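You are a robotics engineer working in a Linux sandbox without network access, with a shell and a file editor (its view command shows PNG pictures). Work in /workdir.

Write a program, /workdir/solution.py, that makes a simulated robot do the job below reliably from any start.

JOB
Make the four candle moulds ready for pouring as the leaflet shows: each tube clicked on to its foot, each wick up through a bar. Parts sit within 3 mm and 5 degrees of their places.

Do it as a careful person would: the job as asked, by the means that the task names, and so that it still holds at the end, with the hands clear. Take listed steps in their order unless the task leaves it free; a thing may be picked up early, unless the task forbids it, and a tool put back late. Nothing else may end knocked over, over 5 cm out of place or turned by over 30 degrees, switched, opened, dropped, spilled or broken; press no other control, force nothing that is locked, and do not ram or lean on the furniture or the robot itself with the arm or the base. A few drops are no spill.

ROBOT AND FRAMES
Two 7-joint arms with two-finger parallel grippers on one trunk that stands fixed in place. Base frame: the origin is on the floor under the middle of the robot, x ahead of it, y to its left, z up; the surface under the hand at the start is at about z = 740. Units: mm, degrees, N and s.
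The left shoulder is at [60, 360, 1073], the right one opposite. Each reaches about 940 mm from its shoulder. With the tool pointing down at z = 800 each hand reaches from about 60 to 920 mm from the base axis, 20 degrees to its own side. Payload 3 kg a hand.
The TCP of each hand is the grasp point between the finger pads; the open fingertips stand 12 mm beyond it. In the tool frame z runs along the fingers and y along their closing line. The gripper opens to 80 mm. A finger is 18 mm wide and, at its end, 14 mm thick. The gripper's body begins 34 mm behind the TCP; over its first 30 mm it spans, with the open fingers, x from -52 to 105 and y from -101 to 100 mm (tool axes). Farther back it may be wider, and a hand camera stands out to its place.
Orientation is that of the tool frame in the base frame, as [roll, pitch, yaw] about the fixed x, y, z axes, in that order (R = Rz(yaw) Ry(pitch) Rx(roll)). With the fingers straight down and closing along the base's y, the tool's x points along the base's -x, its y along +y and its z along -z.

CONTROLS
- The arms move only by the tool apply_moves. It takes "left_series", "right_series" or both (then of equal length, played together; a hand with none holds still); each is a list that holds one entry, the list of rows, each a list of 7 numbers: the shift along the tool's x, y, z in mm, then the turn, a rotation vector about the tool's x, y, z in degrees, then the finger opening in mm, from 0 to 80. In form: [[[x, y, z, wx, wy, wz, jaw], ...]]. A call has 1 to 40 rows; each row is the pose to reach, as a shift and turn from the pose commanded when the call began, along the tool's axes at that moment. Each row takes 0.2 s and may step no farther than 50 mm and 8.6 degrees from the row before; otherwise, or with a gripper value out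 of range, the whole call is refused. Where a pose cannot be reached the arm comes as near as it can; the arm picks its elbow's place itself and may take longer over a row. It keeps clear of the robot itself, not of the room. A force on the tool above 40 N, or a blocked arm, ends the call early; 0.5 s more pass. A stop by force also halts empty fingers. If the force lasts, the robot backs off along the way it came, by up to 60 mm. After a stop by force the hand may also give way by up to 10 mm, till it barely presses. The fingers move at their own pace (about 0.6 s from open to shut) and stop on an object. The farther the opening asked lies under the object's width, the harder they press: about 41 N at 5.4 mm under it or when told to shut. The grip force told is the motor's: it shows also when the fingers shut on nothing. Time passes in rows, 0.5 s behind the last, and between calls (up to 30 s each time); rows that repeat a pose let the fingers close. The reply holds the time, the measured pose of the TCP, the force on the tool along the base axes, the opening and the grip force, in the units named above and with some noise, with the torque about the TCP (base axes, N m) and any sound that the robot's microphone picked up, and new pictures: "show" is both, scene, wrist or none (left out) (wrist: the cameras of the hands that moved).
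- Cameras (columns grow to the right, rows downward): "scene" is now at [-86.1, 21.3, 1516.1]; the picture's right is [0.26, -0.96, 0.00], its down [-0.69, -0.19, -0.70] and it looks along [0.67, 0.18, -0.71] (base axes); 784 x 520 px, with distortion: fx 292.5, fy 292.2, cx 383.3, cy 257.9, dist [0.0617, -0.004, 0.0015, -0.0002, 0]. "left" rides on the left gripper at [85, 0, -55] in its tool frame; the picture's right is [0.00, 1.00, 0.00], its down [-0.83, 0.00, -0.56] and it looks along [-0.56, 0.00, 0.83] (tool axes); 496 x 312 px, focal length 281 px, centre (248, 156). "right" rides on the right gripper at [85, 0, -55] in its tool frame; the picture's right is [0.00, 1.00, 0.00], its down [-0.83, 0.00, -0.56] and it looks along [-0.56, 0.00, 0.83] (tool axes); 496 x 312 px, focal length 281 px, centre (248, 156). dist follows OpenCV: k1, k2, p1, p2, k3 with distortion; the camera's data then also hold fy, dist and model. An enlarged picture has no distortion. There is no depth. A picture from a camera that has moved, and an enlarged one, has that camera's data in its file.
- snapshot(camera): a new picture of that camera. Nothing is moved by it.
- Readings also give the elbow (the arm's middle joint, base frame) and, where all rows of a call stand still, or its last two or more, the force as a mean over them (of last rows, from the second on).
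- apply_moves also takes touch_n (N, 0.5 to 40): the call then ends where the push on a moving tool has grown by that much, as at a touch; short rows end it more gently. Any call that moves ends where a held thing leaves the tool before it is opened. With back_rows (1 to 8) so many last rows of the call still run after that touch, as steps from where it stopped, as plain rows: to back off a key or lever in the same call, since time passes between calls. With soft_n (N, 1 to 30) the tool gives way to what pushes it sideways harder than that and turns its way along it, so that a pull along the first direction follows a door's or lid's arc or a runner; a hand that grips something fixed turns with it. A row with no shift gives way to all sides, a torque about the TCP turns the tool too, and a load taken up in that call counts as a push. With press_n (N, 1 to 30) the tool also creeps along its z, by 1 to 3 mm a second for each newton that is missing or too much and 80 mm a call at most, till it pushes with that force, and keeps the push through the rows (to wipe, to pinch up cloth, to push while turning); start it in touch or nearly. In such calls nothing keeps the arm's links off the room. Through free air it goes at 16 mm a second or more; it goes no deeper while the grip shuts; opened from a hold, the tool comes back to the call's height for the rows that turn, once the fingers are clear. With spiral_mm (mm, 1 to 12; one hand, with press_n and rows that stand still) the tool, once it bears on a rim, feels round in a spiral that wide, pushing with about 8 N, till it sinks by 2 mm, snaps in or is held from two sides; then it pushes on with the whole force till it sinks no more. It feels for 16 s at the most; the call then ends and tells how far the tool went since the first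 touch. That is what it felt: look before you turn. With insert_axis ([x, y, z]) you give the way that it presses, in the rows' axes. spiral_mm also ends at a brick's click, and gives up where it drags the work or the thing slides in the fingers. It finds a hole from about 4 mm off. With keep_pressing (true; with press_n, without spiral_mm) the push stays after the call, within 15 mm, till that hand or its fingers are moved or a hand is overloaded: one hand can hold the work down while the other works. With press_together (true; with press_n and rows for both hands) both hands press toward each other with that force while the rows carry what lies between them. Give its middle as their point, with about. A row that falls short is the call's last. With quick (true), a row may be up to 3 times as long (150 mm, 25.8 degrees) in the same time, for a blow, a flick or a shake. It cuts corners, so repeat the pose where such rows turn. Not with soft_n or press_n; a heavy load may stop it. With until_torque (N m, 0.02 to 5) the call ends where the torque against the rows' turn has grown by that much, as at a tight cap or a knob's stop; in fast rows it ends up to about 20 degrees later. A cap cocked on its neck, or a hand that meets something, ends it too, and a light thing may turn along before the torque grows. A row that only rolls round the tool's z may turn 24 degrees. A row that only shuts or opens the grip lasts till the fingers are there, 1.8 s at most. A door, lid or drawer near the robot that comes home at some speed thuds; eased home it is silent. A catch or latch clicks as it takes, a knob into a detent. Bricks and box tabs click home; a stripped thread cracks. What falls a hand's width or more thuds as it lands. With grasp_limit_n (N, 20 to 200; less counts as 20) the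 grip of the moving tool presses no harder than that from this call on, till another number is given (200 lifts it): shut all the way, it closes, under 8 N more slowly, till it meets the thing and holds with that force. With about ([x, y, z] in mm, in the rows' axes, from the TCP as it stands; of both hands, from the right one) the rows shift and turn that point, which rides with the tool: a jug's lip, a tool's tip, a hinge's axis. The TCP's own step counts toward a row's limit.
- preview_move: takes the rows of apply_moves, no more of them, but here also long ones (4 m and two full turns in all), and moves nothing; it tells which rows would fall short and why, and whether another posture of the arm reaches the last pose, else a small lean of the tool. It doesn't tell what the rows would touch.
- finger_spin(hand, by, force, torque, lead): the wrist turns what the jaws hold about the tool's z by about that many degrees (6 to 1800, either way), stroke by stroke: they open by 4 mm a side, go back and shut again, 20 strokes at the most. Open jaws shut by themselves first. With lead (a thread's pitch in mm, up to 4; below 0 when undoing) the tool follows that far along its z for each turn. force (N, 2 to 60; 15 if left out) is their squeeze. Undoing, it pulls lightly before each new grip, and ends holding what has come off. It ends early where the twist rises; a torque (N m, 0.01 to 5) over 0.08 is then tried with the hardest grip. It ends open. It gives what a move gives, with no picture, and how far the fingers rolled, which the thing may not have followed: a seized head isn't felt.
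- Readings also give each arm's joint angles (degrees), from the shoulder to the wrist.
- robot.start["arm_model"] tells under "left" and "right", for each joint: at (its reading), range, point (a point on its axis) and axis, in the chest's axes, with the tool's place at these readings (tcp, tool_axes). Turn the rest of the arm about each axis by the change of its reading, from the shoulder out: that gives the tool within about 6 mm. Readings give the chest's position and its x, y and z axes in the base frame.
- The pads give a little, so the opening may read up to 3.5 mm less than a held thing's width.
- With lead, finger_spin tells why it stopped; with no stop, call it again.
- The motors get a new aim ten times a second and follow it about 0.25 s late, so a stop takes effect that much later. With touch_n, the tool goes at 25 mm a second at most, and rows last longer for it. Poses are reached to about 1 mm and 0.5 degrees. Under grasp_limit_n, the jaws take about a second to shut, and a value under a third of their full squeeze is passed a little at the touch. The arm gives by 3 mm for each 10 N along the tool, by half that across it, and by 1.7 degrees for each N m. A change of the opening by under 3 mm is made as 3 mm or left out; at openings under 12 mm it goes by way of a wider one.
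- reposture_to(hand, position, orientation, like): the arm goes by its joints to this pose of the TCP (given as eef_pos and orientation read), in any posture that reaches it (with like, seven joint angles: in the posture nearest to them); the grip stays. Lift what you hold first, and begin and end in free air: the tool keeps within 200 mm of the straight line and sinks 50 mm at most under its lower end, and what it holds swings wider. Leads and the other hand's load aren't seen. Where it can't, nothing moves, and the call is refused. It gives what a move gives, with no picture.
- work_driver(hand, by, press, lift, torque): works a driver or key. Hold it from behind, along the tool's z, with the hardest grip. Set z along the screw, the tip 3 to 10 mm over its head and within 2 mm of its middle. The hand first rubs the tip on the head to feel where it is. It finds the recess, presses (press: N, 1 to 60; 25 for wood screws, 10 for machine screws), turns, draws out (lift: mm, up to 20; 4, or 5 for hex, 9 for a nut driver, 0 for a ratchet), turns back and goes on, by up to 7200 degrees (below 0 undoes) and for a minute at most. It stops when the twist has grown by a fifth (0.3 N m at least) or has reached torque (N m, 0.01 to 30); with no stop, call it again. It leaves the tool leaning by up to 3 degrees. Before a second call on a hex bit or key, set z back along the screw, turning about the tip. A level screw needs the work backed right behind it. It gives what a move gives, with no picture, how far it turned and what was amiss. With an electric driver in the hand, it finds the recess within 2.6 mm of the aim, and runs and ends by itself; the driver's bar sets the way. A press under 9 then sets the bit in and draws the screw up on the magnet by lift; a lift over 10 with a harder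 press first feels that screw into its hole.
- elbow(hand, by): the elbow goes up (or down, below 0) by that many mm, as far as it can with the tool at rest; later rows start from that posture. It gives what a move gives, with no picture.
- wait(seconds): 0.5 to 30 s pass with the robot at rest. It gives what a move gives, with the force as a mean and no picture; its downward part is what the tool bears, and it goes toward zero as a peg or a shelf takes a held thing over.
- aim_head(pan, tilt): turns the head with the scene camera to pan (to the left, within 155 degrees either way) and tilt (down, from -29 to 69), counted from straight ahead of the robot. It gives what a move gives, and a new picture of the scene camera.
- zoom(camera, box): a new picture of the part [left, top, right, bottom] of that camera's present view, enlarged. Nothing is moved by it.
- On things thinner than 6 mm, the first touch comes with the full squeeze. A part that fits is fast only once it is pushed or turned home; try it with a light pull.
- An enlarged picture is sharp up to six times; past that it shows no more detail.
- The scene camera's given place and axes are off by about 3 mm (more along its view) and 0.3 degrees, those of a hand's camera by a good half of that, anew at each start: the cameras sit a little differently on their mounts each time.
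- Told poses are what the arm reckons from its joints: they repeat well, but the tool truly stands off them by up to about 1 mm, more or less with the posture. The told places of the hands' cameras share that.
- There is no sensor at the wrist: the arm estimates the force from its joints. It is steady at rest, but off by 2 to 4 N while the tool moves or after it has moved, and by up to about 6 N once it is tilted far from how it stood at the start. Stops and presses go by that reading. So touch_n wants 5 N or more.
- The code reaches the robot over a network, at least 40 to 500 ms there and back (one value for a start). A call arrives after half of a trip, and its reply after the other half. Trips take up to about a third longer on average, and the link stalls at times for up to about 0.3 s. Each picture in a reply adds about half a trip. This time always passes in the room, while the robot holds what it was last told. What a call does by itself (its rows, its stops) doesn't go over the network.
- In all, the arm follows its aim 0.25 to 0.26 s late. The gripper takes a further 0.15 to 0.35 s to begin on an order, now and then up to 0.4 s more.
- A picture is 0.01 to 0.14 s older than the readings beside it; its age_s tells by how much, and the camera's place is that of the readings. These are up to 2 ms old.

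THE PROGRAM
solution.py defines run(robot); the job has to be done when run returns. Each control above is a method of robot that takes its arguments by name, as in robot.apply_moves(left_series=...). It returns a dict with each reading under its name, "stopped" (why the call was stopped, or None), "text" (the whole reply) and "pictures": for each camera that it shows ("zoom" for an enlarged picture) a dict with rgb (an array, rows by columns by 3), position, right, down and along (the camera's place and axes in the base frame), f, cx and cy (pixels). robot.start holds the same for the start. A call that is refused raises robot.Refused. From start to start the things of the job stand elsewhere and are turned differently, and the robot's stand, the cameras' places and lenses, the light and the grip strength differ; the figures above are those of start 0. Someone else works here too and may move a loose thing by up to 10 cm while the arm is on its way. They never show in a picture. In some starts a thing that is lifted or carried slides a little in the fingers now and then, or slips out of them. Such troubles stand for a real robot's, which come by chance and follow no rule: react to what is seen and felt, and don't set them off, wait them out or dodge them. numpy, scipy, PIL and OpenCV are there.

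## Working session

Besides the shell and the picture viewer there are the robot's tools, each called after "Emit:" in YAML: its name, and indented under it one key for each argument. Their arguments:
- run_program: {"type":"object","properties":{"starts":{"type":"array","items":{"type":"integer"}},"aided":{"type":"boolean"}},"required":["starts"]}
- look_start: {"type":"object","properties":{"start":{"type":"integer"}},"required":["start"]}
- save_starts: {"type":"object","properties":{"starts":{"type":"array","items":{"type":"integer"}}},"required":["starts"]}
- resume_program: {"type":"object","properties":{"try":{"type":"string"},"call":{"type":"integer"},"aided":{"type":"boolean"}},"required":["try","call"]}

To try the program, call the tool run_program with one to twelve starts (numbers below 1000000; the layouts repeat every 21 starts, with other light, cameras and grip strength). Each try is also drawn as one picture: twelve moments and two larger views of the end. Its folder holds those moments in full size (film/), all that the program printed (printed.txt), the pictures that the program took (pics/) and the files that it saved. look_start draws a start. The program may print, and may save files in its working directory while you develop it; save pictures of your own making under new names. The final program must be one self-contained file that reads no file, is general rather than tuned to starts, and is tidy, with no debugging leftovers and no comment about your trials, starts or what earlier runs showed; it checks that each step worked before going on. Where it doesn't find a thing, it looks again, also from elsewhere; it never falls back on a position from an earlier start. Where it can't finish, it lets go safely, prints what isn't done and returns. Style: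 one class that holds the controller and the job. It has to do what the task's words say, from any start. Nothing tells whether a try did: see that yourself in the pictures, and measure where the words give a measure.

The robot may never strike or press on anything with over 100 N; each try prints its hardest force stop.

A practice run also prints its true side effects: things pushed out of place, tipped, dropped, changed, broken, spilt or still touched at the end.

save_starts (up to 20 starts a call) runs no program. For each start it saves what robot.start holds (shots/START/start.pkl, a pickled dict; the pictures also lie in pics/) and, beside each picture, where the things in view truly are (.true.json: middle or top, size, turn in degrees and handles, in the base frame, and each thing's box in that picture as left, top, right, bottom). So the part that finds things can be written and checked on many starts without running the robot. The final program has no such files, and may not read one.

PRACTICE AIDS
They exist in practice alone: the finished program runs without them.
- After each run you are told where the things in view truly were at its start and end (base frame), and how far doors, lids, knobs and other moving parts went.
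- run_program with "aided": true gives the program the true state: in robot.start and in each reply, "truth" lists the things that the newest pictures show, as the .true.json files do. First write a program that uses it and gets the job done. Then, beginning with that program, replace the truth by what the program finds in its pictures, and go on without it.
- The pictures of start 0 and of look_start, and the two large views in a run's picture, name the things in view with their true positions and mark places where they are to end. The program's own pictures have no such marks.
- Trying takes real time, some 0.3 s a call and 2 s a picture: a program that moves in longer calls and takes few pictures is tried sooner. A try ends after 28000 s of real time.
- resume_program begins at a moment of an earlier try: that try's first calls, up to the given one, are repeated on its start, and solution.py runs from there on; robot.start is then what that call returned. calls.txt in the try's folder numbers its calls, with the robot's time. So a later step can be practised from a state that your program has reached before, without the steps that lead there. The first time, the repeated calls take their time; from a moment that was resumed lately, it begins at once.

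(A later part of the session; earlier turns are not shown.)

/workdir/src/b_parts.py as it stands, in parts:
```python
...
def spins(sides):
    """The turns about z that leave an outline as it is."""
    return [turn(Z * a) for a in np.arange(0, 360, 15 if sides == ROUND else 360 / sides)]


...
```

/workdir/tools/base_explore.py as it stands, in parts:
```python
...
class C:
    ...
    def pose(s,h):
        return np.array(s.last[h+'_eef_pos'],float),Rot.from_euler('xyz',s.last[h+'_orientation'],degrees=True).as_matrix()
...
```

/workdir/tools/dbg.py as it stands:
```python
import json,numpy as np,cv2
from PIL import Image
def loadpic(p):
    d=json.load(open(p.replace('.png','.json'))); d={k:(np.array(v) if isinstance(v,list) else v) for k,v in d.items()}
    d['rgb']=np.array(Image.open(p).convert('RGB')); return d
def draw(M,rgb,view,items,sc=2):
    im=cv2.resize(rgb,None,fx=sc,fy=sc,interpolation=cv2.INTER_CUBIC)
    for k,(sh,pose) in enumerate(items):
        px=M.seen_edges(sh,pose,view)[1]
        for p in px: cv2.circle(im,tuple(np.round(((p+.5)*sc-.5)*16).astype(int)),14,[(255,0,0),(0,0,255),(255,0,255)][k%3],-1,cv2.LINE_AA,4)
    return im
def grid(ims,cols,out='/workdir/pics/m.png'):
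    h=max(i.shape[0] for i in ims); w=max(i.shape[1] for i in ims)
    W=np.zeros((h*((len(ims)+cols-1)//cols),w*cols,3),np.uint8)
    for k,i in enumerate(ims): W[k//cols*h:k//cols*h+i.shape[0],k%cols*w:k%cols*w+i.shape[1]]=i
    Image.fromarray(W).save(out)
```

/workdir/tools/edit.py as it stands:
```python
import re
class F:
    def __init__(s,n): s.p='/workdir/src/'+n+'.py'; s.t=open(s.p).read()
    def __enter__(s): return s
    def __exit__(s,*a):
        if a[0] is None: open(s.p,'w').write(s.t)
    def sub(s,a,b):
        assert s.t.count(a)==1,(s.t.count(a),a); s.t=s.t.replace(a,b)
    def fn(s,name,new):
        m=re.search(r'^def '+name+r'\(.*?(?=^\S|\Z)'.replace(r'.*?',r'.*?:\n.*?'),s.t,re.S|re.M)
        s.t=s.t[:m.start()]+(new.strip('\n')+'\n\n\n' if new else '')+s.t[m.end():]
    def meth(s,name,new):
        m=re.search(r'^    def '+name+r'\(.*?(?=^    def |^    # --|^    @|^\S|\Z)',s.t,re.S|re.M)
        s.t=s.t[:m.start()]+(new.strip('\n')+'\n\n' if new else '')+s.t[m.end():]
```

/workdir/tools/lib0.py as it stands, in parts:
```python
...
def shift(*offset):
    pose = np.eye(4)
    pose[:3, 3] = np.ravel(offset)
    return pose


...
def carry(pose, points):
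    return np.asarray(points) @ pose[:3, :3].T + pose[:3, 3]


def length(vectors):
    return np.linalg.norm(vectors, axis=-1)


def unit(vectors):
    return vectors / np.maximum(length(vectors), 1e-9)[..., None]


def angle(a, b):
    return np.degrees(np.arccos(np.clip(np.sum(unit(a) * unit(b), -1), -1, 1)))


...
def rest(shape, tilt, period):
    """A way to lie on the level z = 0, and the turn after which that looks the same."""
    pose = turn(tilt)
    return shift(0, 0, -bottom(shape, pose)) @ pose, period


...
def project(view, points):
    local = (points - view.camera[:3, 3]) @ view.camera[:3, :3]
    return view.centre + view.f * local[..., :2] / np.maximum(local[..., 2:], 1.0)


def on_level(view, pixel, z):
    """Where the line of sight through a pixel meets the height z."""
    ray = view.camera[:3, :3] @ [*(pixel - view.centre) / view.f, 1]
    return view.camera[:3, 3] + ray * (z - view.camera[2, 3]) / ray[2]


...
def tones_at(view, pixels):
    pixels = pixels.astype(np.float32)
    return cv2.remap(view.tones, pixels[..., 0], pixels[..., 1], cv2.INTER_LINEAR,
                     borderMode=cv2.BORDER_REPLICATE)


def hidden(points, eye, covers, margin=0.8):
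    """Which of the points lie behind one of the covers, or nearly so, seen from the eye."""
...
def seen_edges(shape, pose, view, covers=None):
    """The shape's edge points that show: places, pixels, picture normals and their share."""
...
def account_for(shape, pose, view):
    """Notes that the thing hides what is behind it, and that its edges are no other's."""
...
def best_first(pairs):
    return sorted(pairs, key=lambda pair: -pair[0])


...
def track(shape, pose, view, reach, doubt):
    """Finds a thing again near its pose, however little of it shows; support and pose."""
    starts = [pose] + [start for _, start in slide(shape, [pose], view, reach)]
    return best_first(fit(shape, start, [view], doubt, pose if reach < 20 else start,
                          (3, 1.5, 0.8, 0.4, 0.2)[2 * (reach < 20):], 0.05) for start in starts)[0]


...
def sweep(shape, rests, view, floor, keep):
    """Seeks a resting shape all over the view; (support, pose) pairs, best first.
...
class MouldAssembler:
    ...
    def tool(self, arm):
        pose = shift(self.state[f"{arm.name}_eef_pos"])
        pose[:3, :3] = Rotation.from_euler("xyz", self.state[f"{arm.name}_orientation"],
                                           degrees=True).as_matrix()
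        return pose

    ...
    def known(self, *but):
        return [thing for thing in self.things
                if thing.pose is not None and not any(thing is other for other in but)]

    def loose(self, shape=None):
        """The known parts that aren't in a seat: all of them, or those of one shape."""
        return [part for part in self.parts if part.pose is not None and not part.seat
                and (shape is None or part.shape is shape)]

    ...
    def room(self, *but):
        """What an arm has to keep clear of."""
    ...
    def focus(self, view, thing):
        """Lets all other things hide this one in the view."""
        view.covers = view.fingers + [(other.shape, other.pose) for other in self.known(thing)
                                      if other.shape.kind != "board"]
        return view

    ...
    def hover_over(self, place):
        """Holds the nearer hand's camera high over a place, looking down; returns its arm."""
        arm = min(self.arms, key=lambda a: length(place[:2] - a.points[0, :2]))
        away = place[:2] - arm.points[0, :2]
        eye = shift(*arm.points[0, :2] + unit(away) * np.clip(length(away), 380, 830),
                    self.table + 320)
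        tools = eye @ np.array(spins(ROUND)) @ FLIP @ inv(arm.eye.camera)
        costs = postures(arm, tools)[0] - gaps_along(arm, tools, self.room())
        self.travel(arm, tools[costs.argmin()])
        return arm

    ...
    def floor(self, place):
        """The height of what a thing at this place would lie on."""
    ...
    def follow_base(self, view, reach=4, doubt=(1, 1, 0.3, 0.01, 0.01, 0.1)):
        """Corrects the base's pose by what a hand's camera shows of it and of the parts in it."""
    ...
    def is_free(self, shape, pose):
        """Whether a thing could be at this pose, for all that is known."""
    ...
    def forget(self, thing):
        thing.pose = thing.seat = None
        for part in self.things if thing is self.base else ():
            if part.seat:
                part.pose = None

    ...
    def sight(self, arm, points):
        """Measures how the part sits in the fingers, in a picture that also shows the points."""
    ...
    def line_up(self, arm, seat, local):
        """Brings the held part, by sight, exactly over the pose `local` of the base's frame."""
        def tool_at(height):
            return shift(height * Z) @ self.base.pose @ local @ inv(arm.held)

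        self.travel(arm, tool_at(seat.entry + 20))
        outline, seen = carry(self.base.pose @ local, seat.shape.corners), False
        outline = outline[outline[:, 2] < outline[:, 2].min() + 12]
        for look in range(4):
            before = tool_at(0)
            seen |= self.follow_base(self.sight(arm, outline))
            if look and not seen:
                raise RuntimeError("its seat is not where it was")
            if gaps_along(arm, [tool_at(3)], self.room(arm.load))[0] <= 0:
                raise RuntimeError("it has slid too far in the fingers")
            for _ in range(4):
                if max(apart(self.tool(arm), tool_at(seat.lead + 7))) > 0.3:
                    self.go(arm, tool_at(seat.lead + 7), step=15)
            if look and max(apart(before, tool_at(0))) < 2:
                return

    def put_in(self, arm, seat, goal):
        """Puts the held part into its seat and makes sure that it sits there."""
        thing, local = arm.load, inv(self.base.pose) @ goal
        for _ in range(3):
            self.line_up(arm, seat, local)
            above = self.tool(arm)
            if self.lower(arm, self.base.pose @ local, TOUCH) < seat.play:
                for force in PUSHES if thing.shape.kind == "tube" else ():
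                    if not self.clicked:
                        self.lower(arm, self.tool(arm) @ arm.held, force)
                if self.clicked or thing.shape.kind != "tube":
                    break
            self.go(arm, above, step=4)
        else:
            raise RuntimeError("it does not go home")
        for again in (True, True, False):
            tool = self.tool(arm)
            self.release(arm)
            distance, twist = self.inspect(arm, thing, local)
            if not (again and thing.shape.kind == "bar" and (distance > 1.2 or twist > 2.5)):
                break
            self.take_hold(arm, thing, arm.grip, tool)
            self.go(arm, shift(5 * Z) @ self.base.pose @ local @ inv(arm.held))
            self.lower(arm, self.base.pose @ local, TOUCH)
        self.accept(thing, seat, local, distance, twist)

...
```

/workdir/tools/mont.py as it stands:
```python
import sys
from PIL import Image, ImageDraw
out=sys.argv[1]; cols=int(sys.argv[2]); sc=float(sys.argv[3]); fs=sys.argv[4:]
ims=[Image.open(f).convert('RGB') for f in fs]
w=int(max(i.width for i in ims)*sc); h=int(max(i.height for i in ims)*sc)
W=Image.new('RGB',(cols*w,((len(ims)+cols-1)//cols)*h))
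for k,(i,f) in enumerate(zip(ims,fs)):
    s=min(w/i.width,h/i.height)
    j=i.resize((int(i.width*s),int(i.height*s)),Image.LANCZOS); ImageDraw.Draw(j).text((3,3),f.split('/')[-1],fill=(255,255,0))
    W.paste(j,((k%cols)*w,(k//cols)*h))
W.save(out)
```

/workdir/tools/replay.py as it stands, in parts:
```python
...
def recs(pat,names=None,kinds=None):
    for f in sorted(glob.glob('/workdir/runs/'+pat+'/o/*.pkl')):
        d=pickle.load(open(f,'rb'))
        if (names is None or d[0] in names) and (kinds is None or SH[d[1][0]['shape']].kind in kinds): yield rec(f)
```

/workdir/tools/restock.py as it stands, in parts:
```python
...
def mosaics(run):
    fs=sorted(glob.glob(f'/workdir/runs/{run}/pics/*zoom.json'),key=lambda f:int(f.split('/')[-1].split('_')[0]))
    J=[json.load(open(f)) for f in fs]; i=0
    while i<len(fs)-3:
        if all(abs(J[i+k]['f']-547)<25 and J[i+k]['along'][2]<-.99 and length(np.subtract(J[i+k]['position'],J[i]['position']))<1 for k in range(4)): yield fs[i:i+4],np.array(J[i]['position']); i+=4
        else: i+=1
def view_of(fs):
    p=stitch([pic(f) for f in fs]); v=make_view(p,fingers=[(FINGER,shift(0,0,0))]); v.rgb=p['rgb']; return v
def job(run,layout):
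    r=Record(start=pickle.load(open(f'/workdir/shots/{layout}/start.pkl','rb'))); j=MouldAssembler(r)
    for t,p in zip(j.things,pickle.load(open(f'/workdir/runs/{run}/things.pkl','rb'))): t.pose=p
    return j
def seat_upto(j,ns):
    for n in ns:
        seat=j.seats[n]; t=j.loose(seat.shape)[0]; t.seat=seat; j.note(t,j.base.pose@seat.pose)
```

```bash
cd /workdir && grep -n "^def " src/c_vision.py src/b_parts.py | tr '\n' ' ' | sed 's/src\/[a-z_]*.py://g; s/def //g'; echo; sed -n '/^def wick/,/^def /p' src/b_parts.py | head -40; sed -n '/^def settle/,$p' src/c_vision.py
```

```text
10:make_view(picture, correction=np.eye(4), fingers=()): 26:stitch(tiles): 46:project(view, points): 51:on_level(view, pixel, z): 57:pixels_per_mm(view, point): 61:tones_at(view, pixels): 67:hidden(points, eye, covers, margin=0.8): 90:in_bore(tube, ends, wall): 96:seen_edges(shape, pose, view, covers=None): 124:edge_peaks(view, pixels, normals, reach): 140:directions(normals): 145:balance(normals): 153:account_for(shape, pose, view): 162:support(shape, pose, views, enough=0.6): 177:fit(shape, pose, views, doubt, expected=None, slacks=(1.5, 0.8, 0.4, 0.2), enough=0.6): 213:edge_maps(view, cell): 232:best_first(pairs): 236:slide(shape, poses, view, reach, grain=1.5, peaks=1, covers=None): 260:track(shape, pose, view, reach, doubt): 267:level(shape, pose): 277:settle(shape, pose, views, floors): 291:identify(shape, pose, view, floors): 313:in_hand(shape, held, tool, view): 330:looks_right(shape, pose, view): 358:overlap(shape, pose, other_shape, other_pose): 371:stands_out(shape, spot, view, reach): 382:sweep(shape, rests, view, floor, keep): 418:in_workspace(point, margin): 423:spots_in(view, level, step): 18:spins(sides): 23:rest(shape, tilt, period): 29:grip(point, lean, width, cost=0.0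, across=0, skew=0): 41:fingertip(lean, side): 49:pad_reach(lean): 54:foot_shape(sides, radius): 81:tube_shape(sides, radius, height): 99:wick_shape(): 112:bar_shape(): 131:make_seats(): 153:finger_edges(): 
def wick_shape():
    collar = [ring(ROUND, 3.05, -53.6), ring(ROUND, 2.5, -47.5)]
    rod = prism(ROUND, 1.6, -47.5, 53) + [ring(ROUND, 0.8, 55)]
    shape = make_shape("wick", ROUND, [prism(ROUND, 10.1, -55, -53.6), collar, rod], spacing=1.5)
    shape.twins = spins(ROUND)
    shape.rests = [rest(shape, X * 0, 9)]
    shape.odd_rests = [rest(shape, X * 94.5, 360), rest(shape, X * 102, 360)]  # 102: tab on a foot
    shape.grips = [grip(Z * 32, a, 3.2) for a in LEANS if abs(a) <= 50]
    shape.grips += [grip(((pad_reach(a) - 5.3) * np.sign(a), 0, -15), a, 3.2, 1.5)
                    for a in LEANS if 50 <= abs(a) <= 130]
    return shape


def bar_shape():
def settle(shape, pose, views, floors):
    """The fine fit of a loose thing, set on one of the floors if it can be; support and pose."""
    slacks = 0.8, 0.4, 0.3
    score, pose = fit(shape, pose, views, (4, 4, 4, 6, 6, 6), slacks=slacks)
    sight = unit(pose[:3, 3] - views[-1].camera[:3, 3])
    for stance, tilt in ((level(shape, pose), 0.01), (pose, 3)):
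        fits = best_first(fit(shape, shift(sight * gap / max(-sight[2], 0.3)) @ stance, views,
                              (4, 4, 0.02, tilt, tilt, 6), slacks=slacks)
                          for gap in bottom(shape, stance) - floors if abs(gap) < 7)
        if fits and fits[0][0] > min(score - 0.15, 0.55):
            return fits[0]
    return score, pose


def identify(shape, pose, view, floors):
    """Finds a loose thing in a close view, given its rough pose; support and pose."""
    up = pose[:3, 2]
    flat = turned(pose, swing(up, Z * np.sign(up[2]))) if abs(up[2]) > 0.6 else pose
    plain = [turned(flat, Z * a) for a in range(-27, 28, 9)]
    tilted = [pose] + [turned(flat, twist) for twist in ring(6, 11, 0)]
    if shape.kind == "bar":
        tilted += [flat @ turn(X * a) for a in (-40, -25, 25, 40, 90)]
    best = 0.0, pose
    for reach, stances in product((30, 6), (plain, tilted)):
        pixel = project(view, best[1][:3, 3])
        guesses = [shift(on_level(view, pixel, floor + stance[2, 3] - bottom(shape, stance))
                         - stance[:3, 3]) @ stance for stance in stances for floor in floors]
        for (_, start), slacks in product(slide(shape, guesses, view, reach, 1.2)[:3],
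                                          ((2.5, 1.5, 0.8, 0.4), (1, 0.7, 0.4))):
            score, found = fit(shape, start, [view], (6, 6, 2, 10, 10, 10), slacks=slacks)
            score -= 0.04 * max(min(abs(bottom(shape, found) - floors)) - 3, 0)
            if score > best[0] and looks_right(shape, found, view):
                best = score, found
    return settle(shape, best[1], [view], floors) if best[0] else best


def in_hand(shape, held, tool, view):
    """Finds a thing between the pads, where it may have slid; its support and pose in the tool."""
    def merit(score, pose):
        shown, before = (len(seen_edges(shape, at, view)[0]) + 1 for at in (pose, held))
        return score * min(1, shown / before) ** 0.7 - sum(apart(pose, held)) / 300

    back, sink = inv(tool), tool[2, :3] * (-1, 0, -1)
    view = Record(**{**vars(view), "camera": back @ view.camera,
                     "covers": [(cover, back @ pose) for cover, pose in view.covers]})
    still = fit(shape, held, [view], (0.25, 0.25, 0.25, 0.3, 0.7, 0.3), enough=0.15)
    ways = range(0, SLIDES[shape.kind] + 1, 5)
    slid = max((fit(shape, shift(way * sink) @ turn(Y * a) @ held, [view], (3, 0.5, 3, 1, 6, 1),
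                    slacks=(3, 1.5, 0.8, 0.4, 0.2), enough=0.15)
                for way in ways for a in (-8, 0, 8)), key=lambda found: merit(*found))
    return slid if merit(*slid) > still[0] + 0.05 else still


def looks_right(shape, pose, view):
    """Whether the colours inside the outline suit this kind of thing."""
    points = carry(pose, 0.75 * shape.cloud[::len(shape.cloud) // 80 + 1])
    pixels = project(view, points[~hidden(points, view.camera[:3, 3], view.covers)])
    pixels = pixels[np.all((pixels > 0) & (pixels < view.size), 1)]
    if len(pixels) < 0.2 * len(points):
        return False
    light, red, _ = tones_at(view, pixels[None])[0].T
    teal = np.mean(red < -0.25)
    if shape is LEAFLET:
        return 0.05 < np.mean(light < np.quantile(light, 0.7) - 0.4) < 0.5
    if shape.kind != "bar":
        return teal > 0.6 if shape.kind == "foot" else teal < 0.5 or shape.kind == "wick"
    middle, eye = pose[:3, 3], view.camera[:3, 3]
    around = carry(pose, ring(ROUND, 22, 0, stretch=24))
    light_around, red_around, _ = tones_at(view, project(view, around)[None])[0].T
    if pixels_per_mm(view, middle) > 1.4 and abs(unit(eye - middle) @ pose[:3, 2]) > 0.6:
        spot = carry(pose, list(product(np.arange(-4, 4.1, 1.3), np.arange(-4, 4.1, 1.3), [0])))
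        hole = tones_at(view, project(view, spot)[None])[0, :, 0]
        if np.median(light) - hole.min() < 0.3 and not hidden(spot, eye, view.covers).any():
            return False
    bases = [cover for cover in view.covers if cover[0] is BASE]
    if pixels_per_mm(view, middle) > 2.5 and hidden(3 * around - 2 * eye, eye, bases).mean() > 0.3:
        return True  # the base behind it is of the same wood
    return (np.quantile(light, 0.7) < np.quantile(light_around, 0.7)
            and np.median(red) > np.quantile(red_around, 0.35) + 0.04)


def overlap(shape, pose, other_shape, other_pose):
    """Whether two things would lie well inside each other."""
    if length(pose[:3, 3] - other_pose[:3, 3]) > shape.radius + other_shape.radius:
        return False
    for a, b, relative in ((shape, other_shape, inv(other_pose) @ pose),
                           (other_shape, shape, inv(pose) @ other_pose)):
        points = carry(relative, 0.8 * a.cloud[::len(a.cloud) // 200 + 1])
        inside = np.any([(points @ h[:, :3].T < h[:, 3] + 2).all(1) for h in b.hulls], 0)
        if inside.mean() > 0.2:
            return True
    return False


def stands_out(shape, spot, view, reach):
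    """Whether anything shows near the spot that could be such a thing."""
    pixel, half = project(view, spot), (reach + 10) * pixels_per_mm(view, spot)
    (left, top), (right, bottom) = np.clip([pixel - half, pixel + half], 0, None).astype(int)
    patch = view.tones[top:bottom:2, left:right:2]
    if shape.kind == "foot":
        return np.sum(patch[..., 1] < -0.25) > 60
    sharp = np.abs(patch[1:, 1:, 0] - patch[:-1, :-1, 0]) > 0.12
    return np.sum(sharp & (view.taken[top:bottom:2, left:right:2][1:, 1:] == 0)) > 15


def sweep(shape, rests, view, floor, keep):
    """Seeks a resting shape all over the view; (support, pose) pairs, best first.

    floor tells the height of the surface at a place.
    """
    large = shape.radius > 100
    reach, grain = (110 if shape is BASE or shape is BOARD else 55), (5 if large else 2)
    spots = [spot for spot in spots_in(view, floor(np.zeros(3)) + rests[0][0][2, 3], reach / 0.55)
             if stands_out(shape, spot, view, reach + large * shape.radius)]
    found = []
    for (resting, period), spot in product(rests, spots):
        arm = length(carry(resting, shape.corners)[:, :2]).max()
        count = int(np.ceil(np.radians(period) * arm / grain / 2.2))
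        ground = floor(spot)
        place = shift(*on_level(view, project(view, spot), ground + resting[2, 3])[:2], ground)
        poses = [place @ turn(Z * period * (k / count - 0.5)) @ resting for k in range(count)]
        for score, pose in slide(shape, poses, view, reach, grain, 3, [])[:3]:
            for _ in range(2):
                height = floor(pose[:3, 3]) + resting[2, 3]
                pose[:3, 3] = on_level(view, project(view, pose[:3, 3]), height)
            found.append((score, pose))
    chosen = []
    for _, pose in best_first(found):
        if len(chosen) < keep and in_workspace(pose[:3, 3], shape.radius) and not any(
                length(pose[:3, 3] - other[:3, 3]) < 6 and angle(pose[:3, 2], other[:3, 2]) < 20
                and (angle(pose[:3, 0], other[:3, 0]) < 20 or not large) for other in chosen
        ) and looks_right(shape, pose, view):
            chosen.append(pose)
    doubt = (20, 20, 1, 0.3, 0.3, 5) if large else (8, 8, 1.5, 5, 5, 6)
    if large:  # their outlines have look-alikes close by, such as a printed frame
        rough = [fit(shape, pose, [view], doubt, slacks=(8, 4, 2))[1] for pose in chosen]
        chosen = rough + [shift(way) @ pose for pose in rough for way in ring(8, 8, 0)]
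    return best_first(fit(shape, pose, [view], doubt, slacks=(2.5, 1.5, 0.8, 0.5))
                      for pose in chosen)


def in_workspace(point, margin):
    return point[0] > TABLE_FRONT and min(
        length(point[:2] - shoulder[:2]) for shoulder in SHOULDERS.values()) < 920 + margin


def spots_in(view, level, step):
    """Places at that height whose surroundings together fill the view."""
    spots, row = [], 0.0
    while row < view.size[1]:
        pitch = step * pixels_per_mm(view, on_level(view, (view.size[0] / 2, row), level))
        pitch = np.clip(pitch, 20, view.size[1] / 2)
        spots += [on_level(view, (column, row + pitch / 2), level)
                  for column in np.arange(pitch / 2, view.size[0], pitch)]
        row += pitch
    return [spot for spot in spots if in_workspace(spot, step)]
```

```bash
cd /workdir && sed -n '/^def edge_peaks/,/^def fit/p' src/c_vision.py | head -54; sed -n '/^def make_view/,/^def stitch/p' src/c_vision.py | head -15; cat tools/restock.py; cd runs/025_start145/o; python ../../../tools/mont.py /tmp/m.png 2 0.45 134.jpg 135.jpg
```

```text
def edge_peaks(view, pixels, normals, reach):
    """Offsets and strengths (0 to 1) of the picture's edges across each edge point."""
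    steps = np.arange(-reach - 2, reach + 3)
    line = pixels[:, None] + steps[:, None] * normals[:, None]
    side = 1.5 * (normals @ [[0, 1], [-1, 0]])[:, None]
    before, middle, after = (tones_at(view, line + k * side) for k in (-1, 0, 1))
    profile = (before + middle + after) / 3
    slope = length(profile[:, 2:] - profile[:, :-2]) / 2
    plain = slope * np.exp(GAMMA * (profile[:, 1:-1, 0] - 5))  # undoes the logarithm
    left, peak, right = plain[:, :-2], plain[:, 1:-1], plain[:, 2:]
    clean = np.maximum(slope[:, 1:-1] - length(after - before)[:, 2:-2] / 2, 0) ** 2
    strength = clean / (clean + view.faint ** 2) * ((peak >= left) & (peak > right))
    fine = (right - left) / np.maximum(2 * (2 * peak - left - right), 1e-6)
    return steps[2:-2] + np.clip(fine, -0.5, 0.5), strength


def directions(normals):
    """Sorts picture normals into twelve directions."""
    return np.round(np.arctan2(normals[:, 1], normals[:, 0]) * 12 / np.pi).astype(int) % 12


def balance(normals):
    """Weights that sum to one and keep edges of one direction from outvoting the rest."""
    index = directions(normals)
    count = np.bincount(index, minlength=12) / len(index)
    weights = (count[index] + 0.6 * (count[index - 1] + count[index - 11]) + 0.03) ** -0.6
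    return weights / weights.sum()


def account_for(shape, pose, view):
    """Notes that the thing hides what is behind it, and that its edges are no other's."""
    for pixel in seen_edges(shape, pose, view)[1]:
        radius = int(np.clip(shape.radius / 35, 2, 8) * pixels_per_mm(view, pose[:3, 3]) + 0.5)
        cv2.circle(view.taken, tuple(pixel.round().astype(int).tolist()), radius, 1, -1)
    if shape.kind != "board":
        view.covers.append((shape, pose))


def support(shape, pose, views, enough=0.6):
    """How well the views bear the shape's edges out (0 to 1), if enough of them show."""
    scores, shares = [0.0], [1e-6]
    for view in views:
        points, pixels, normals, share = seen_edges(shape, pose, view)
        if len(points) > 10:
            slack = max(0.9, 0.33 * pixels_per_mm(view, points.mean(0)))
            offset, strength = edge_peaks(view, pixels, normals, int(2 * slack) + 1)
            borne = (strength * np.exp(-0.5 * (offset / slack) ** 2)).max(1)
            taken = view.taken[pixels[:, 1].astype(int), pixels[:, 0].astype(int)] > 0
            scores.append(np.where(taken, np.minimum(borne, 0.4), borne) @ balance(normals))
            shares.append(share)
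    return np.average(scores, weights=shares) * min(1, sum(shares) / enough) ** 0.5


def fit(shape, pose, views, doubt, expected=None, slacks=(1.5, 0.8, 0.4, 0.2), enough=0.6):
def make_view(picture, correction=np.eye(4), fingers=()):
    """A picture with its camera; its covers are the (shape, pose) pairs that may hide things."""
    camera = shift(picture["position"])
    axes = np.column_stack([picture["right"], picture["down"], picture["along"]])
    camera[:3, :3] = Rotation.from_matrix(axes).as_matrix()
    logs = np.log(cv2.GaussianBlur(picture["rgb"].astype(np.float32), (0, 0), 0.8) + 30)
    tones = cv2.transform(logs, np.array([[0.33, 0.34, 0.33], [1.2, -1.2, 0], [0, 0.7, -0.7]]))
    grain = length(tones[::4, 2::4][:, :tones.shape[1] // 4]
                   - tones[::4, ::4][:, :tones.shape[1] // 4]) / 2
    return Record(camera=camera @ correction, f=picture["f"], tones=tones, maps={},
                  centre=np.array([picture["cx"], picture["cy"]]),
                  fingers=list(fingers), covers=list(fingers),
                  size=np.array(tones.shape[1::-1]), taken=np.zeros(tones.shape[:2], np.uint8),
                  faint=max(0.012, 1.6 * np.median(grain[grain > 0])))

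import sys; sys.path.insert(0,'/workdir/tools')
from replay import *
import json
def pic(f):
    d=json.load(open(f)); d['rgb']=cv2.imread(f[:-4]+'png')[...,::-1].copy(); return d
def mosaics(run):
    fs=sorted(glob.glob(f'/workdir/runs/{run}/pics/*zoom.json'),key=lambda f:int(f.split('/')[-1].split('_')[0]))
    J=[json.load(open(f)) for f in fs]; i=0
    while i<len(fs)-3:
        if all(abs(J[i+k]['f']-547)<25 and J[i+k]['along'][2]<-.99 and length(np.subtract(J[i+k]['position'],J[i]['position']))<1 for k in range(4)): yield fs[i:i+4],np.array(J[i]['position']); i+=4
        else: i+=1
def view_of(fs):
    p=stitch([pic(f) for f in fs]); v=make_view(p,fingers=[(FINGER,shift(0,0,0))]); v.rgb=p['rgb']; return v
def job(run,layout):
    r=Record(start=pickle.load(open(f'/workdir/shots/{layout}/start.pkl','rb'))); j=MouldAssembler(r)
    for t,p in zip(j.things,pickle.load(open(f'/workdir/runs/{run}/things.pkl','rb'))): t.pose=p
    return j
def seat_upto(j,ns):
    for n in ns:
        seat=j.seats[n]; t=j.loose(seat.shape)[0]; t.seat=seat; j.note(t,j.base.pose@seat.pose)
```

View /tmp/m.png

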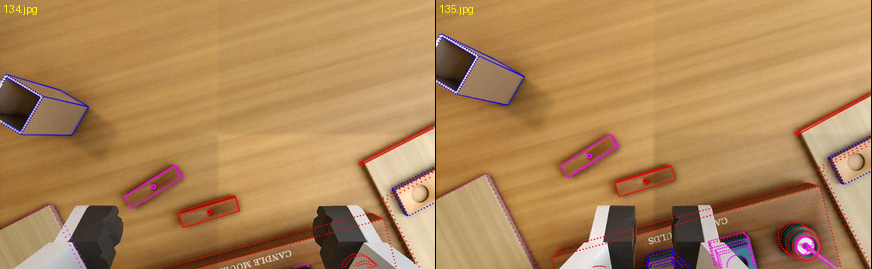

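```bash
cd /workdir && cat > /tmp/t.py <<'EOF'
import sys; sys.path.insert(0,'tools')
from restock import *
import time
np.set_printoptions(precision=1,suppress=True)
run='025_start145'
ms=list(mosaics(run))
for k,(fs,pos) in enumerate(ms):
    if k<3 or k>17: continue
    j=job(run,19); seat_upto(j,[0,1,2,3,4,5,7,8,9])
    w=j.loose(j.seats[4].shape)[0]; j.forget(w)
    v=view_of(fs)
    for t in j.known(): account_for(t.shape,t.pose,v)
    t0=time.time()
    r=sweep(w.shape,w.shape.odd_rests,v,j.floor,10)
    print(k,pos[:2].round(),' | '.join('%.2f %s t%.0f%s'%(s,p[:3,3].round().astype(int),angle(p[:3,2],Z),'' if j.is_free(w.shape,p) else 'X') for s,p in r[:2]),'%.1fs'%(time.time()-t0))
EOF
python /tmp/t.py
```

```text
3 [718. 224.] 0.36 [649 362 746] t97 | 0.32 [652 358 752] t104 2.6s
4 [715. 181.] 0.29 [835 303 753] t102 | 0.18 [837 249 753] t102 2.7s
5 [ 820. -219.] 0.35 [ 594 -274  753] t101 | 0.32 [ 588 -270  746] t96 1.4s
6 [820. 180.] 0.36 [765 185 769] t95 | 0.33 [769 183 776] t103 2.6s
7 [820. 581.] 0.30 [844 599 761] t100 | 0.30 [844 602 754] t98 1.6s
8 [ 519. -219.] 0.24 [607 -99 754] t89 | 0.19 [ 646 -280  761] t101 1.6s
9 [520. 182.] 0.38 [585 399 753] t103 | 0.26 [587 401 746] t95 2.1s
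10 [520. 582.] 0.32 [557 541 746] t95 | 0.29 [605 549 746] t92 1.6s
11 [ 820. -221.] 0.36 [ 594 -274  753] t101 | 0.17 [ 863 -178  761] t102 1.5s
12 [821. 179.] 0.37 [765 185 769] t95 | 0.33 [769 183 776] t103 2.8s
13 [820. 581.] 0.32 [843 600 761] t102 | 0.31 [974 405 746] t93 1.6s
14 [ 519. -220.] 0.20 [ 649 -282  753] t101 | 0.19 [ 649 -284  746] t92 1.5s
15 [520. 181.] 0.37 [585 399 753] t102 | 0.26 [587 400 746] t94 2.1s
16 [521. 581.] 0.33 [558 540 746] t92 | 0.27 [604 551 746] t93 1.6s
17 [554. 599.] 0.26 [586 405 753] t100 | 0.26 [603 549 746] t91 1.9s
```

```bash
cd /workdir && cat > /tmp/t.py <<'EOF'
import sys; sys.path.insert(0,'tools')
from restock import *
import time
np.set_printoptions(precision=2,suppress=True)
run='025_start145'
ms=list(mosaics(run))
def ridge(pose,view):
    rod=carry(pose,np.outer(range(-40,51,5),Z)); side=4*unit(np.cross(pose[:3,2],pose[:3,3]-view.camera[:3,3]))
    l,m,r=(tones_at(view,project(view,rod+k*side)[None])[0] for k in(-1,0,1))
    return np.median(m[:,0]-np.maximum(l,r)[:,0]),np.median(m[:,1]-np.minimum(l,r)[:,1])
for k,(fs,pos) in enumerate(ms):
    if k not in (3,4,5,6,9,10,12,13): continue
    j=job(run,19); seat_upto(j,[0,1,2,3,4,5,7,8,9])
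    w=j.loose(j.seats[4].shape)[0]; j.forget(w)
    v=view_of(fs)
    for t in j.known(): account_for(t.shape,t.pose,v)
    t0=time.time()
    r=sweep(w.shape,[rest(w.shape,X*a,360) for a in (94.5,104,114)],v,j.floor,10)
    r=best_first(fit(w.shape,p,[v],(8,8,6,12,12,12),slacks=(2.5,1.5,0.8,0.5)) for s,p in r)
    print(k,pos[:2].round(),' | '.join('%.2f %s t%.0f%s %s'%(s,p[:3,3].round().astype(int),angle(p[:3,2],Z),'' if j.is_free(w.shape,p) else 'X',np.array(ridge(p,v))) for s,p in r[:2]),'%.1fs'%(time.time()-t0))
    if k in(3,6):
        c=project(v,np.array([765,184,766.])).astype(int); im=v.rgb.copy()
        im=cv2.resize(im,None,fx=3,fy=3,interpolation=cv2.INTER_CUBIC)
        for q in seen_edges(w.shape,r[0][1],v)[1]: cv2.circle(im,tuple((q*3+1).astype(int).tolist()),1,(255,0,0),-1)
        cv2.imwrite('/tmp/w%d.png'%k,im[max(3*c[1]-300,0):3*c[1]+300,3*c[0]-300:3*c[0]+300,::-1])
EOF
python /tmp/t.py; python tools/mont.py /tmp/m.png 2 0.8 /tmp/w3.png /tmp/w6.png
```

```text
3 [718. 224.] 0.44 [768 184 750] t114X [ 0.63 -0.24] | 0.44 [766 185 781] t112 [ 0.6  -0.24] 3.8s
4 [715. 181.] 0.51 [766 187 761] t115 [ 0.52 -0.23] | 0.37 [766 184 782] t113 [ 0.52 -0.22] 4.0s
5 [ 820. -219.] 0.32 [ 601 -272  762] t105 [-0.39  0.19] | 0.19 [ 863 -178  764] t102 [-0.33  0.28] 2.4s
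6 [820. 180.] 0.37 [765 185 765] t99 [ 0.71 -0.25] | 0.36 [765 185 764] t118 [ 0.71 -0.24] 4.0s
9 [520. 182.] 0.42 [669 441 762] t99 [-0.04  0.04] | 0.40 [582 388 763] t113 [-0.43  0.17] 3.3s
10 [520. 582.] 0.34 [558 539 747] t90 [-0.86  0.26] | 0.32 [580 424 763] t120 [-0.79  0.26] 2.4s
12 [821. 179.] 0.45 [764 184 762] t115 [ 0.71 -0.23] | 0.36 [768 183 775] t110 [ 0.65 -0.24] 4.0s
13 [820. 581.] 0.31 [843 600 763] t103 [-0.39  0.13] | 0.28 [644 549 761] t104 [-0.26  0.15] 2.4s
```

View /tmp/m.png

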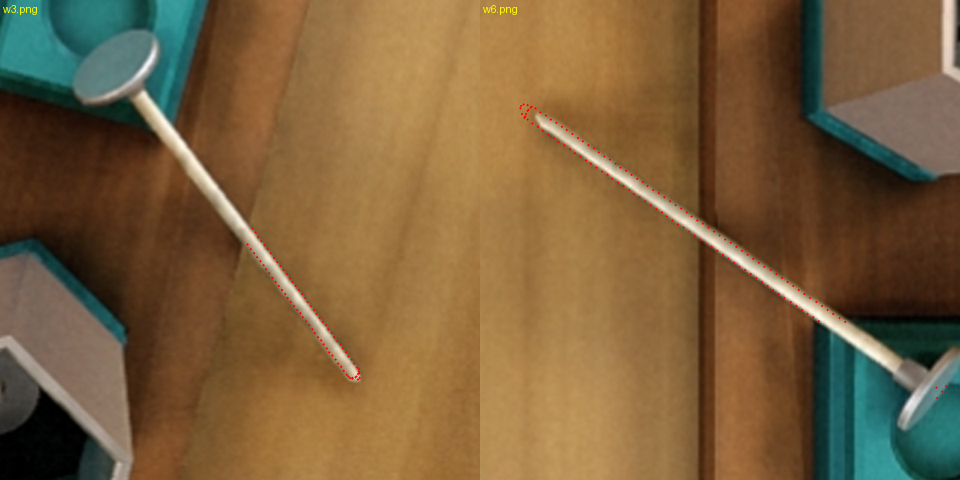

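```bash
cd /workdir && cat tools/replay.py | head -30; sed -n '/^def track/,/^def settle/p' src/c_vision.py | head -16
```

```text
import os; os.environ['OMP_NUM_THREADS']='1'
import sys; sys.path.insert(0,'/workdir/tools')
import pickle,glob,time
import lib0 as M
from lib0 import *
from dbg import draw,grid
np.set_printoptions(precision=2,suppress=True,linewidth=200)
def shapes(): return [BASE,LEAFLET,BOARD,BOARD]+sorted((s.shape for s in M.make_seats()),key=lambda s:s.kind!='tube')+[RACK,FINGER]
SH=shapes()
def unpack(a):
    if isinstance(a,list): return [unpack(x) for x in a]
    if isinstance(a,dict) and 'members' in a: return Record(kind='group',sides=4,members=[(SH[i],p) for i,p in a['members']])
    if isinstance(a,dict) and 'shape' in a: return SH[a['shape']]
    if isinstance(a,dict) and 'view' in a:
        c=a['camera']; rgb=cv2.imdecode(a['rgb'],1)
        v=M.make_view(dict(rgb=rgb,position=c[:3,3],right=c[:3,0],down=c[:3,1],along=c[:3,2],f=a['f'],cx=a['centre'][0],cy=a['centre'][1]),fingers=[(SH[i],p) for i,p in a['covers']]); v.rgb=rgb
        return v
    return a
def rec(f):
    d=pickle.load(open(f,'rb')); a=unpack(d[1])
    v=[x for x in a[2:] if isinstance(x,(Record,list))][0]
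    return Record(name=d[0],args=a,k=d[2],res=d[3],truth=d[4] if len(d)>4 else [],shape=a[0],sid=d[1][0]['shape'],views=v if isinstance(v,list) else [v],file=f,id=f.split('/')[-3][:3]+f.split('start')[1].replace('/o/','#').replace('.pkl','').join('s '))
def recs(pat,names=None,kinds=None):
    for f in sorted(glob.glob('/workdir/runs/'+pat+'/o/*.pkl')):
        d=pickle.load(open(f,'rb'))
        if (names is None or d[0] in names) and (kinds is None or SH[d[1][0]['shape']].kind in kinds): yield rec(f)
def track(shape, pose, view, reach, doubt):
    """Finds a thing again near its pose, however little of it shows; support and pose."""
    starts = [pose] + [start for _, start in slide(shape, [pose], view, reach)]
    return best_first(fit(shape, start, [view], doubt, pose if reach < 20 else start,
                          (3, 1.5, 0.8, 0.4, 0.2)[2 * (reach < 20):], 0.05) for start in starts)[0]


def level(shape, pose):
    """The pose without its tilt, if it nearly stands or lies flat."""
    up = pose[:3, 2]
    if abs(up[2]) > np.cos(np.radians(5.5)):
        return turned(pose, swing(up, Z * np.sign(up[2])))
    if abs(up[2]) < np.sin(np.radians(2.5)) and shape.kind != "wick":
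        return turned(pose, swing(up, up * (1, 1, 0)))
    return pose
```

```bash
cd /workdir && cat > /tmp/t.py <<'EOF'
import sys; sys.path.insert(0,'tools')
from replay import *
rows=[]
for r in recs('02[05]*',['in_hand'],['tube']):
    v=r.views[0]; tool=r.args[2]; P=tool@r.res[1]
    ws=[(s,p) for s,p in v.covers if s.kind=='wick' and length(p[:2,3]-P[:2,3])<8]
    if not ws: continue
    s,p=ws[0]; v.covers=[c for c in v.covers if c[1] is not p]+[(r.shape,P)]
    sh=seen_edges(s,p,v)[3]; sc=track(s,p,v,3,(2,2,1,1,1,1))[0]
    neg=max(track(s,shift(d)@p,v,3,(2,2,1,1,1,1))[0] for d in (9*X,-9*X,9*Y,-9*Y))
    rows.append((r.id,angle(tool[:3,2],-Z)*np.sign(tool[2,0]),P[2,3]>900,sh,sc,neg))
for hi in (True,False):
    print('high' if hi else 'low')
    print(' '.join('%d:%.0f/%.0f/%.0f%s'%(t,100*sh,100*sc,100*n,'*' if '145' in i and 97<=int(i.split('#')[1])<=107 else '') for i,t,h,sh,sc,n in sorted(rows,key=lambda r:r[1]) if h==hi))
EOF
python /tmp/t.py
```

```text
high
-60:0/0/0 -38:22/50/70 -38:21/51/75 -38:19/52/74 -37:22/51/74 -37:22/80/80 -30:15/54/56 -30:14/83/92 -30:17/67/84 -30:14/75/71 -20:36/91/89 -20:33/6/7* -20:32/3/7* -20:33/5/7* -20:35/77/67 -19:39/77/64 -19:40/78/54 0:50/73/67 0:49/66/58 0:49/71/64 0:50/79/51 0:51/73/51 0:49/73/55 0:48/68/54 0:49/64/50 19:13/55/37 20:12/52/29 20:12/56/29 20:12/48/32 20:12/62/32 37:27/57/25 37:23/53/27 37:16/52/35 38:26/53/27 38:24/45/30 38:34/42/25 38:34/43/25 38:20/47/25 38:16/54/34 39:34/37/21 39:37/52/34 39:33/44/25 39:34/46/26 39:34/47/23 40:34/41/21 40:35/50/25 40:34/42/19 40:34/33/23 40:34/44/28 40:34/47/28 40:33/47/26 60:36/38/23 69:14/21/26
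low
-59:0/0/0 -38:0/0/0 -38:0/0/0 -38:0/0/0 -38:0/0/0 -37:0/0/0 -31:5/69/82 -30:5/87/90 -30:3/0/89 -30:5/70/84 -20:8/69/68 -20:8/64/46 -20:8/3/28* -20:8/3/27* -20:8/3/22* -20:7/71/77 -19:9/62/71 0:11/59/39 0:11/55/43 0:11/60/45 0:10/53/30 0:10/70/70 0:12/62/38 0:11/52/36 1:10/55/42 19:19/61/29 19:33/68/83 20:33/66/72 20:32/67/86 20:34/70/75 37:59/84/49 37:59/82/48 37:59/80/54 37:60/77/54 38:56/73/51 38:53/76/48 38:54/77/42 38:49/88/50 38:58/82/44 38:54/78/47 38:54/81/33 39:42/83/34 39:40/85/48 39:40/83/41 40:41/85/39 40:41/86/37 40:45/90/53 40:38/82/38 40:49/72/31 40:41/86/47 40:38/90/56 40:38/86/46 40:40/86/38 60:37/67/27 69:54/73/26
```

```bash
cd /workdir && cp -r src /tmp/src_bak2 && sed -n '/^def foot_shape/,/^def tube_shape/p' src/b_parts.py | head -14; grep -n "\.floor" src/*.py | cut -c1-150
```

```text
def foot_shape(sides, radius):
    shoulder = SHOULDER - 13.5
    spigot = prism(sides, radius - 3.2, shoulder, 11.6) + [ring(sides, radius - 4.8, 13.5)]
    shape = make_shape("foot", sides, [prism(sides, radius, -13.5, shoulder), spigot],
                       [(ring(ROUND, 12.1, 13.5), Z)])
    shape.twins = spins(sides)
    shape.rests = [rest(shape, X * 0, 360 / sides)]
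    shape.odd_rests = [rest(shape, X * 90, 360), rest(shape, X * 180, 360 / sides),
                       rest(shape, X * 25, 360)]
    shape.grips = [grip(Z * (pad_reach(a) - 3.8), a, 2 * radius) for a in LEANS if abs(a) <= 50]
    shape.grips += [grip(Z * -5, a, 2 * radius, 1.5) for a in LEANS if a % 20 == 0]
    shape.grips += [grip((-short, 0, pad_reach(a) - 8), a, 2 * radius, short / 3)
                    for short in (6, 11, 18)[:2 + (sides == 4)] for a in FAR_LEANS]
    diagonal = 2 * radius / np.cos(np.pi / sides)
src/b_parts.py:174:BASE.floor, BOARD.floor, RACK.floor = 24, 8, 11  # how high things on them lie over the table
src/e_job.py:249:                heights.append(self.table + thing.shape.floor)
src/e_job.py:270:            score, thing.pose = identify(shape, pose, view, self.floors(thing))
src/e_job.py:302:            floor = (lambda place: self.table) if shape.radius > 100 else self.floor
src/e_job.py:337:        if shape is RACK and self.floor(pose[:3, 3]) != self.table + BOARD.floor:
src/e_job.py:473:        floor = max(map(self.floor, cloud[::len(cloud) // 40 + 1]))
src/e_job.py:475:        on_table = self.floor(thing.pose[:3, 3]) == self.table  # a board might slide along
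src/e_job.py:551:                pose = settle(shape, expected, [first, view], self.floors(thing))[1]
src/e_job.py:560:            score, thing.pose = identify(shape, expected, view, self.floors(thing))
```

```bash
cd /workdir && cat > /tmp/e.py <<'EOF'
import sys; sys.path.insert(0,'tools')
from edit import F
with F('b_parts') as f:
    f.sub('''    shape.odd_rests = [rest(shape, X * 94.5, 360), rest(shape, X * 102, 360)]  # 102: tab on a foot
''','''    shape.odd_rests = [rest(shape, X * a, 360) for a in (94.5, 104, 114)]  # the tab may lie high
''')
    f.sub('''    shape.twins = spins(sides)
    shape.rests = [rest(shape, X * 0, 360 / sides)]
    shape.odd_rests = [rest(shape, X * 90''','''    shape.twins, shape.floor = spins(sides), 41
    shape.rests = [rest(shape, X * 0, 360 / sides)]
    shape.odd_rests = [rest(shape, X * 90''')
with F('c_vision') as f:
    f.sub('''    if shape.kind != "bar":
        return teal > 0.6 if shape.kind == "foot" else teal < 0.5 or shape.kind == "wick"
''','''    if shape.kind == "wick":
        return pose[2, 2] > 0.5 or is_pale_line(pose, view)
    if shape.kind != "bar":
        return teal > 0.6 if shape.kind == "foot" else teal < 0.5
''')
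    f.sub('''def looks_right(shape, pose, view):''','''def is_pale_line(pose, view):
    """Whether a wick's rod at this pose would be paler than what shows on both sides of it."""
    rod = carry(pose, np.outer(range(-40, 51, 5), Z))
    rod = rod[~hidden(rod, view.camera[:3, 3], view.covers)]
    side = unit(np.cross(pose[:3, 2], (pose - view.camera)[:3, 3]))
    if len(rod) < 5:
        return False
    pixels = np.array([project(view, rod + way * side) for way in (-6, 6, -2, -1, 0, 1, 2)])
    paleness = np.median(tones_at(view, pixels) @ (1, -1, -1), 1)
    return paleness[2:].max() > paleness[:2].max() + 0.04


def looks_right(shape, pose, view):''')
    f.sub('''            for _ in range(2):
                height = floor(pose[:3, 3]) + resting[2, 3]
                pose[:3, 3] = on_level(view, project(view, pose[:3, 3]), height)
''','''            for _ in range(2):
                height = floor(pose[:3, 3]) + resting[2, 3]
                if shape.kind == "wick":  # it may bridge a step
                    cloud = carry(pose, shape.cloud)
                    height = pose[2, 3] + max(floor(cloud) - cloud[:, 2])
                pose[:3, 3] = on_level(view, project(view, pose[:3, 3]), height)
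''')
    f.sub('''    floor tells the height of the surface at a place.''','''    floor tells the height of the surface at a place, or at rows of places.''')
    f.sub('''    doubt = (20, 20, 1, 0.3, 0.3, 5) if large else (8, 8, 1.5, 5, 5, 6)
''','''    doubt = (20, 20, 1, 0.3, 0.3, 5) if large else (8, 8, 1.5, 5, 5, 6)
''')
with F('e_job') as f:
    f.meth('floor','''    def floor(self, places):
        """The height of what a thing would lie on, at a place or at rows of places."""
        height = np.zeros(np.shape(places)[:-1])
        for thing in self.known(self.leaflet):
            if thing.shape.radius > 100 or (thing.shape.kind == "foot" and thing.seat):
                inside = abs(carry(inv(thing.pose), places)) < thing.shape.corners.max(0)
                height = np.maximum(height, thing.shape.floor * inside[..., :2].all(-1))
        return self.table + height
''')
    f.sub('''        floor = max(map(self.floor, cloud[::len(cloud) // 40 + 1]))
        others = KDTree(room.points[room.points[:, 2] > floor + 2])
''','''        others = KDTree(room.points[room.points[:, 2] > self.floor(cloud).max() + 2])
''')
    f.sub('''        arm = min(self.arms, key=lambda a: length(place[:2] - a.points[0, :2]))
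        away = place[:2] - arm.points[0, :2]
''','''        arm = min(self.arms, key=lambda a: length(place[:2] - a.points[0, :2]))
        away, arm.opening = place[:2] - arm.points[0, :2], 80.0
''')
    f.sub('''            seen |= self.follow_base(self.sight(arm, outline))
            if look and not seen:
                raise RuntimeError("its seat is not where it was")
''','''            view = self.sight(arm, outline)
            seen |= self.follow_base(view)
            if look and not seen:
                raise RuntimeError("its seat is not where it was")
            if seen and seat.shape.kind == "tube":
                self.expect_wick(seat, view, 0.45 if look else 0.2)
''')
    f.sub('''    def put_in(self, arm, seat, goal):''','''    def expect_wick(self, seat, view, least):
        """Makes sure that the wick of the seat's mould stands in the view, if it would show."""
        wick = next(part for part in map(self.part_in, seat.below) if part.shape.kind == "wick")
        if (seen_edges(wick.shape, wick.pose, self.focus(view, wick))[3] > 0.1
                and track(wick.shape, wick.pose, view, 3, (2, 2, 2, 1, 1, 1))[0] < least):
            raise RuntimeError("the wick does not stand in its place")

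    def put_in(self, arm, seat, goal):''')
EOF
python /tmp/e.py; sed -n '/^def make_seats/,/^def finger/p' src/b_parts.py
```

```text
def make_seats():
    """The parts' places on the base, in the order of the leaflet.

    entry: the height from which a part has to come straight down; lead: the height at which it
    meets the part below; play: the height under which it can't be resting on a rim.
    """
    wick, bar, moulds = wick_shape(), bar_shape(), []
    wick_top = RECESS_FLOOR + 110 - SHOULDER
    for name, (sides, radius, x, height) in MOULDS.items():
        parts = ((foot_shape(sides, radius), 13.5, 8, 8, 3),
                 (wick, RECESS_FLOOR + 55, 5, 5, 2.5),
                 (tube_shape(sides, radius - 0.78, height), SHOULDER + height / 2, wick_top, 10, 5),
                 (bar, SHOULDER + height + 5, wick_top - height, wick_top - height, 3))
        mould = []
        for shape, z, entry, lead, play in parts:
            mould.append(Record(name=f"{shape.kind} of the {name} mould", shape=shape, tries=0,
                                pose=shift(x, SOCKET_Y, SOCKET_FLOOR + z), entry=entry, lead=lead,
                                play=play, below=list(mould)))
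        moulds.append(mould)
    return [seat for step in zip(*moulds) for seat in step]


def finger_edges():
```

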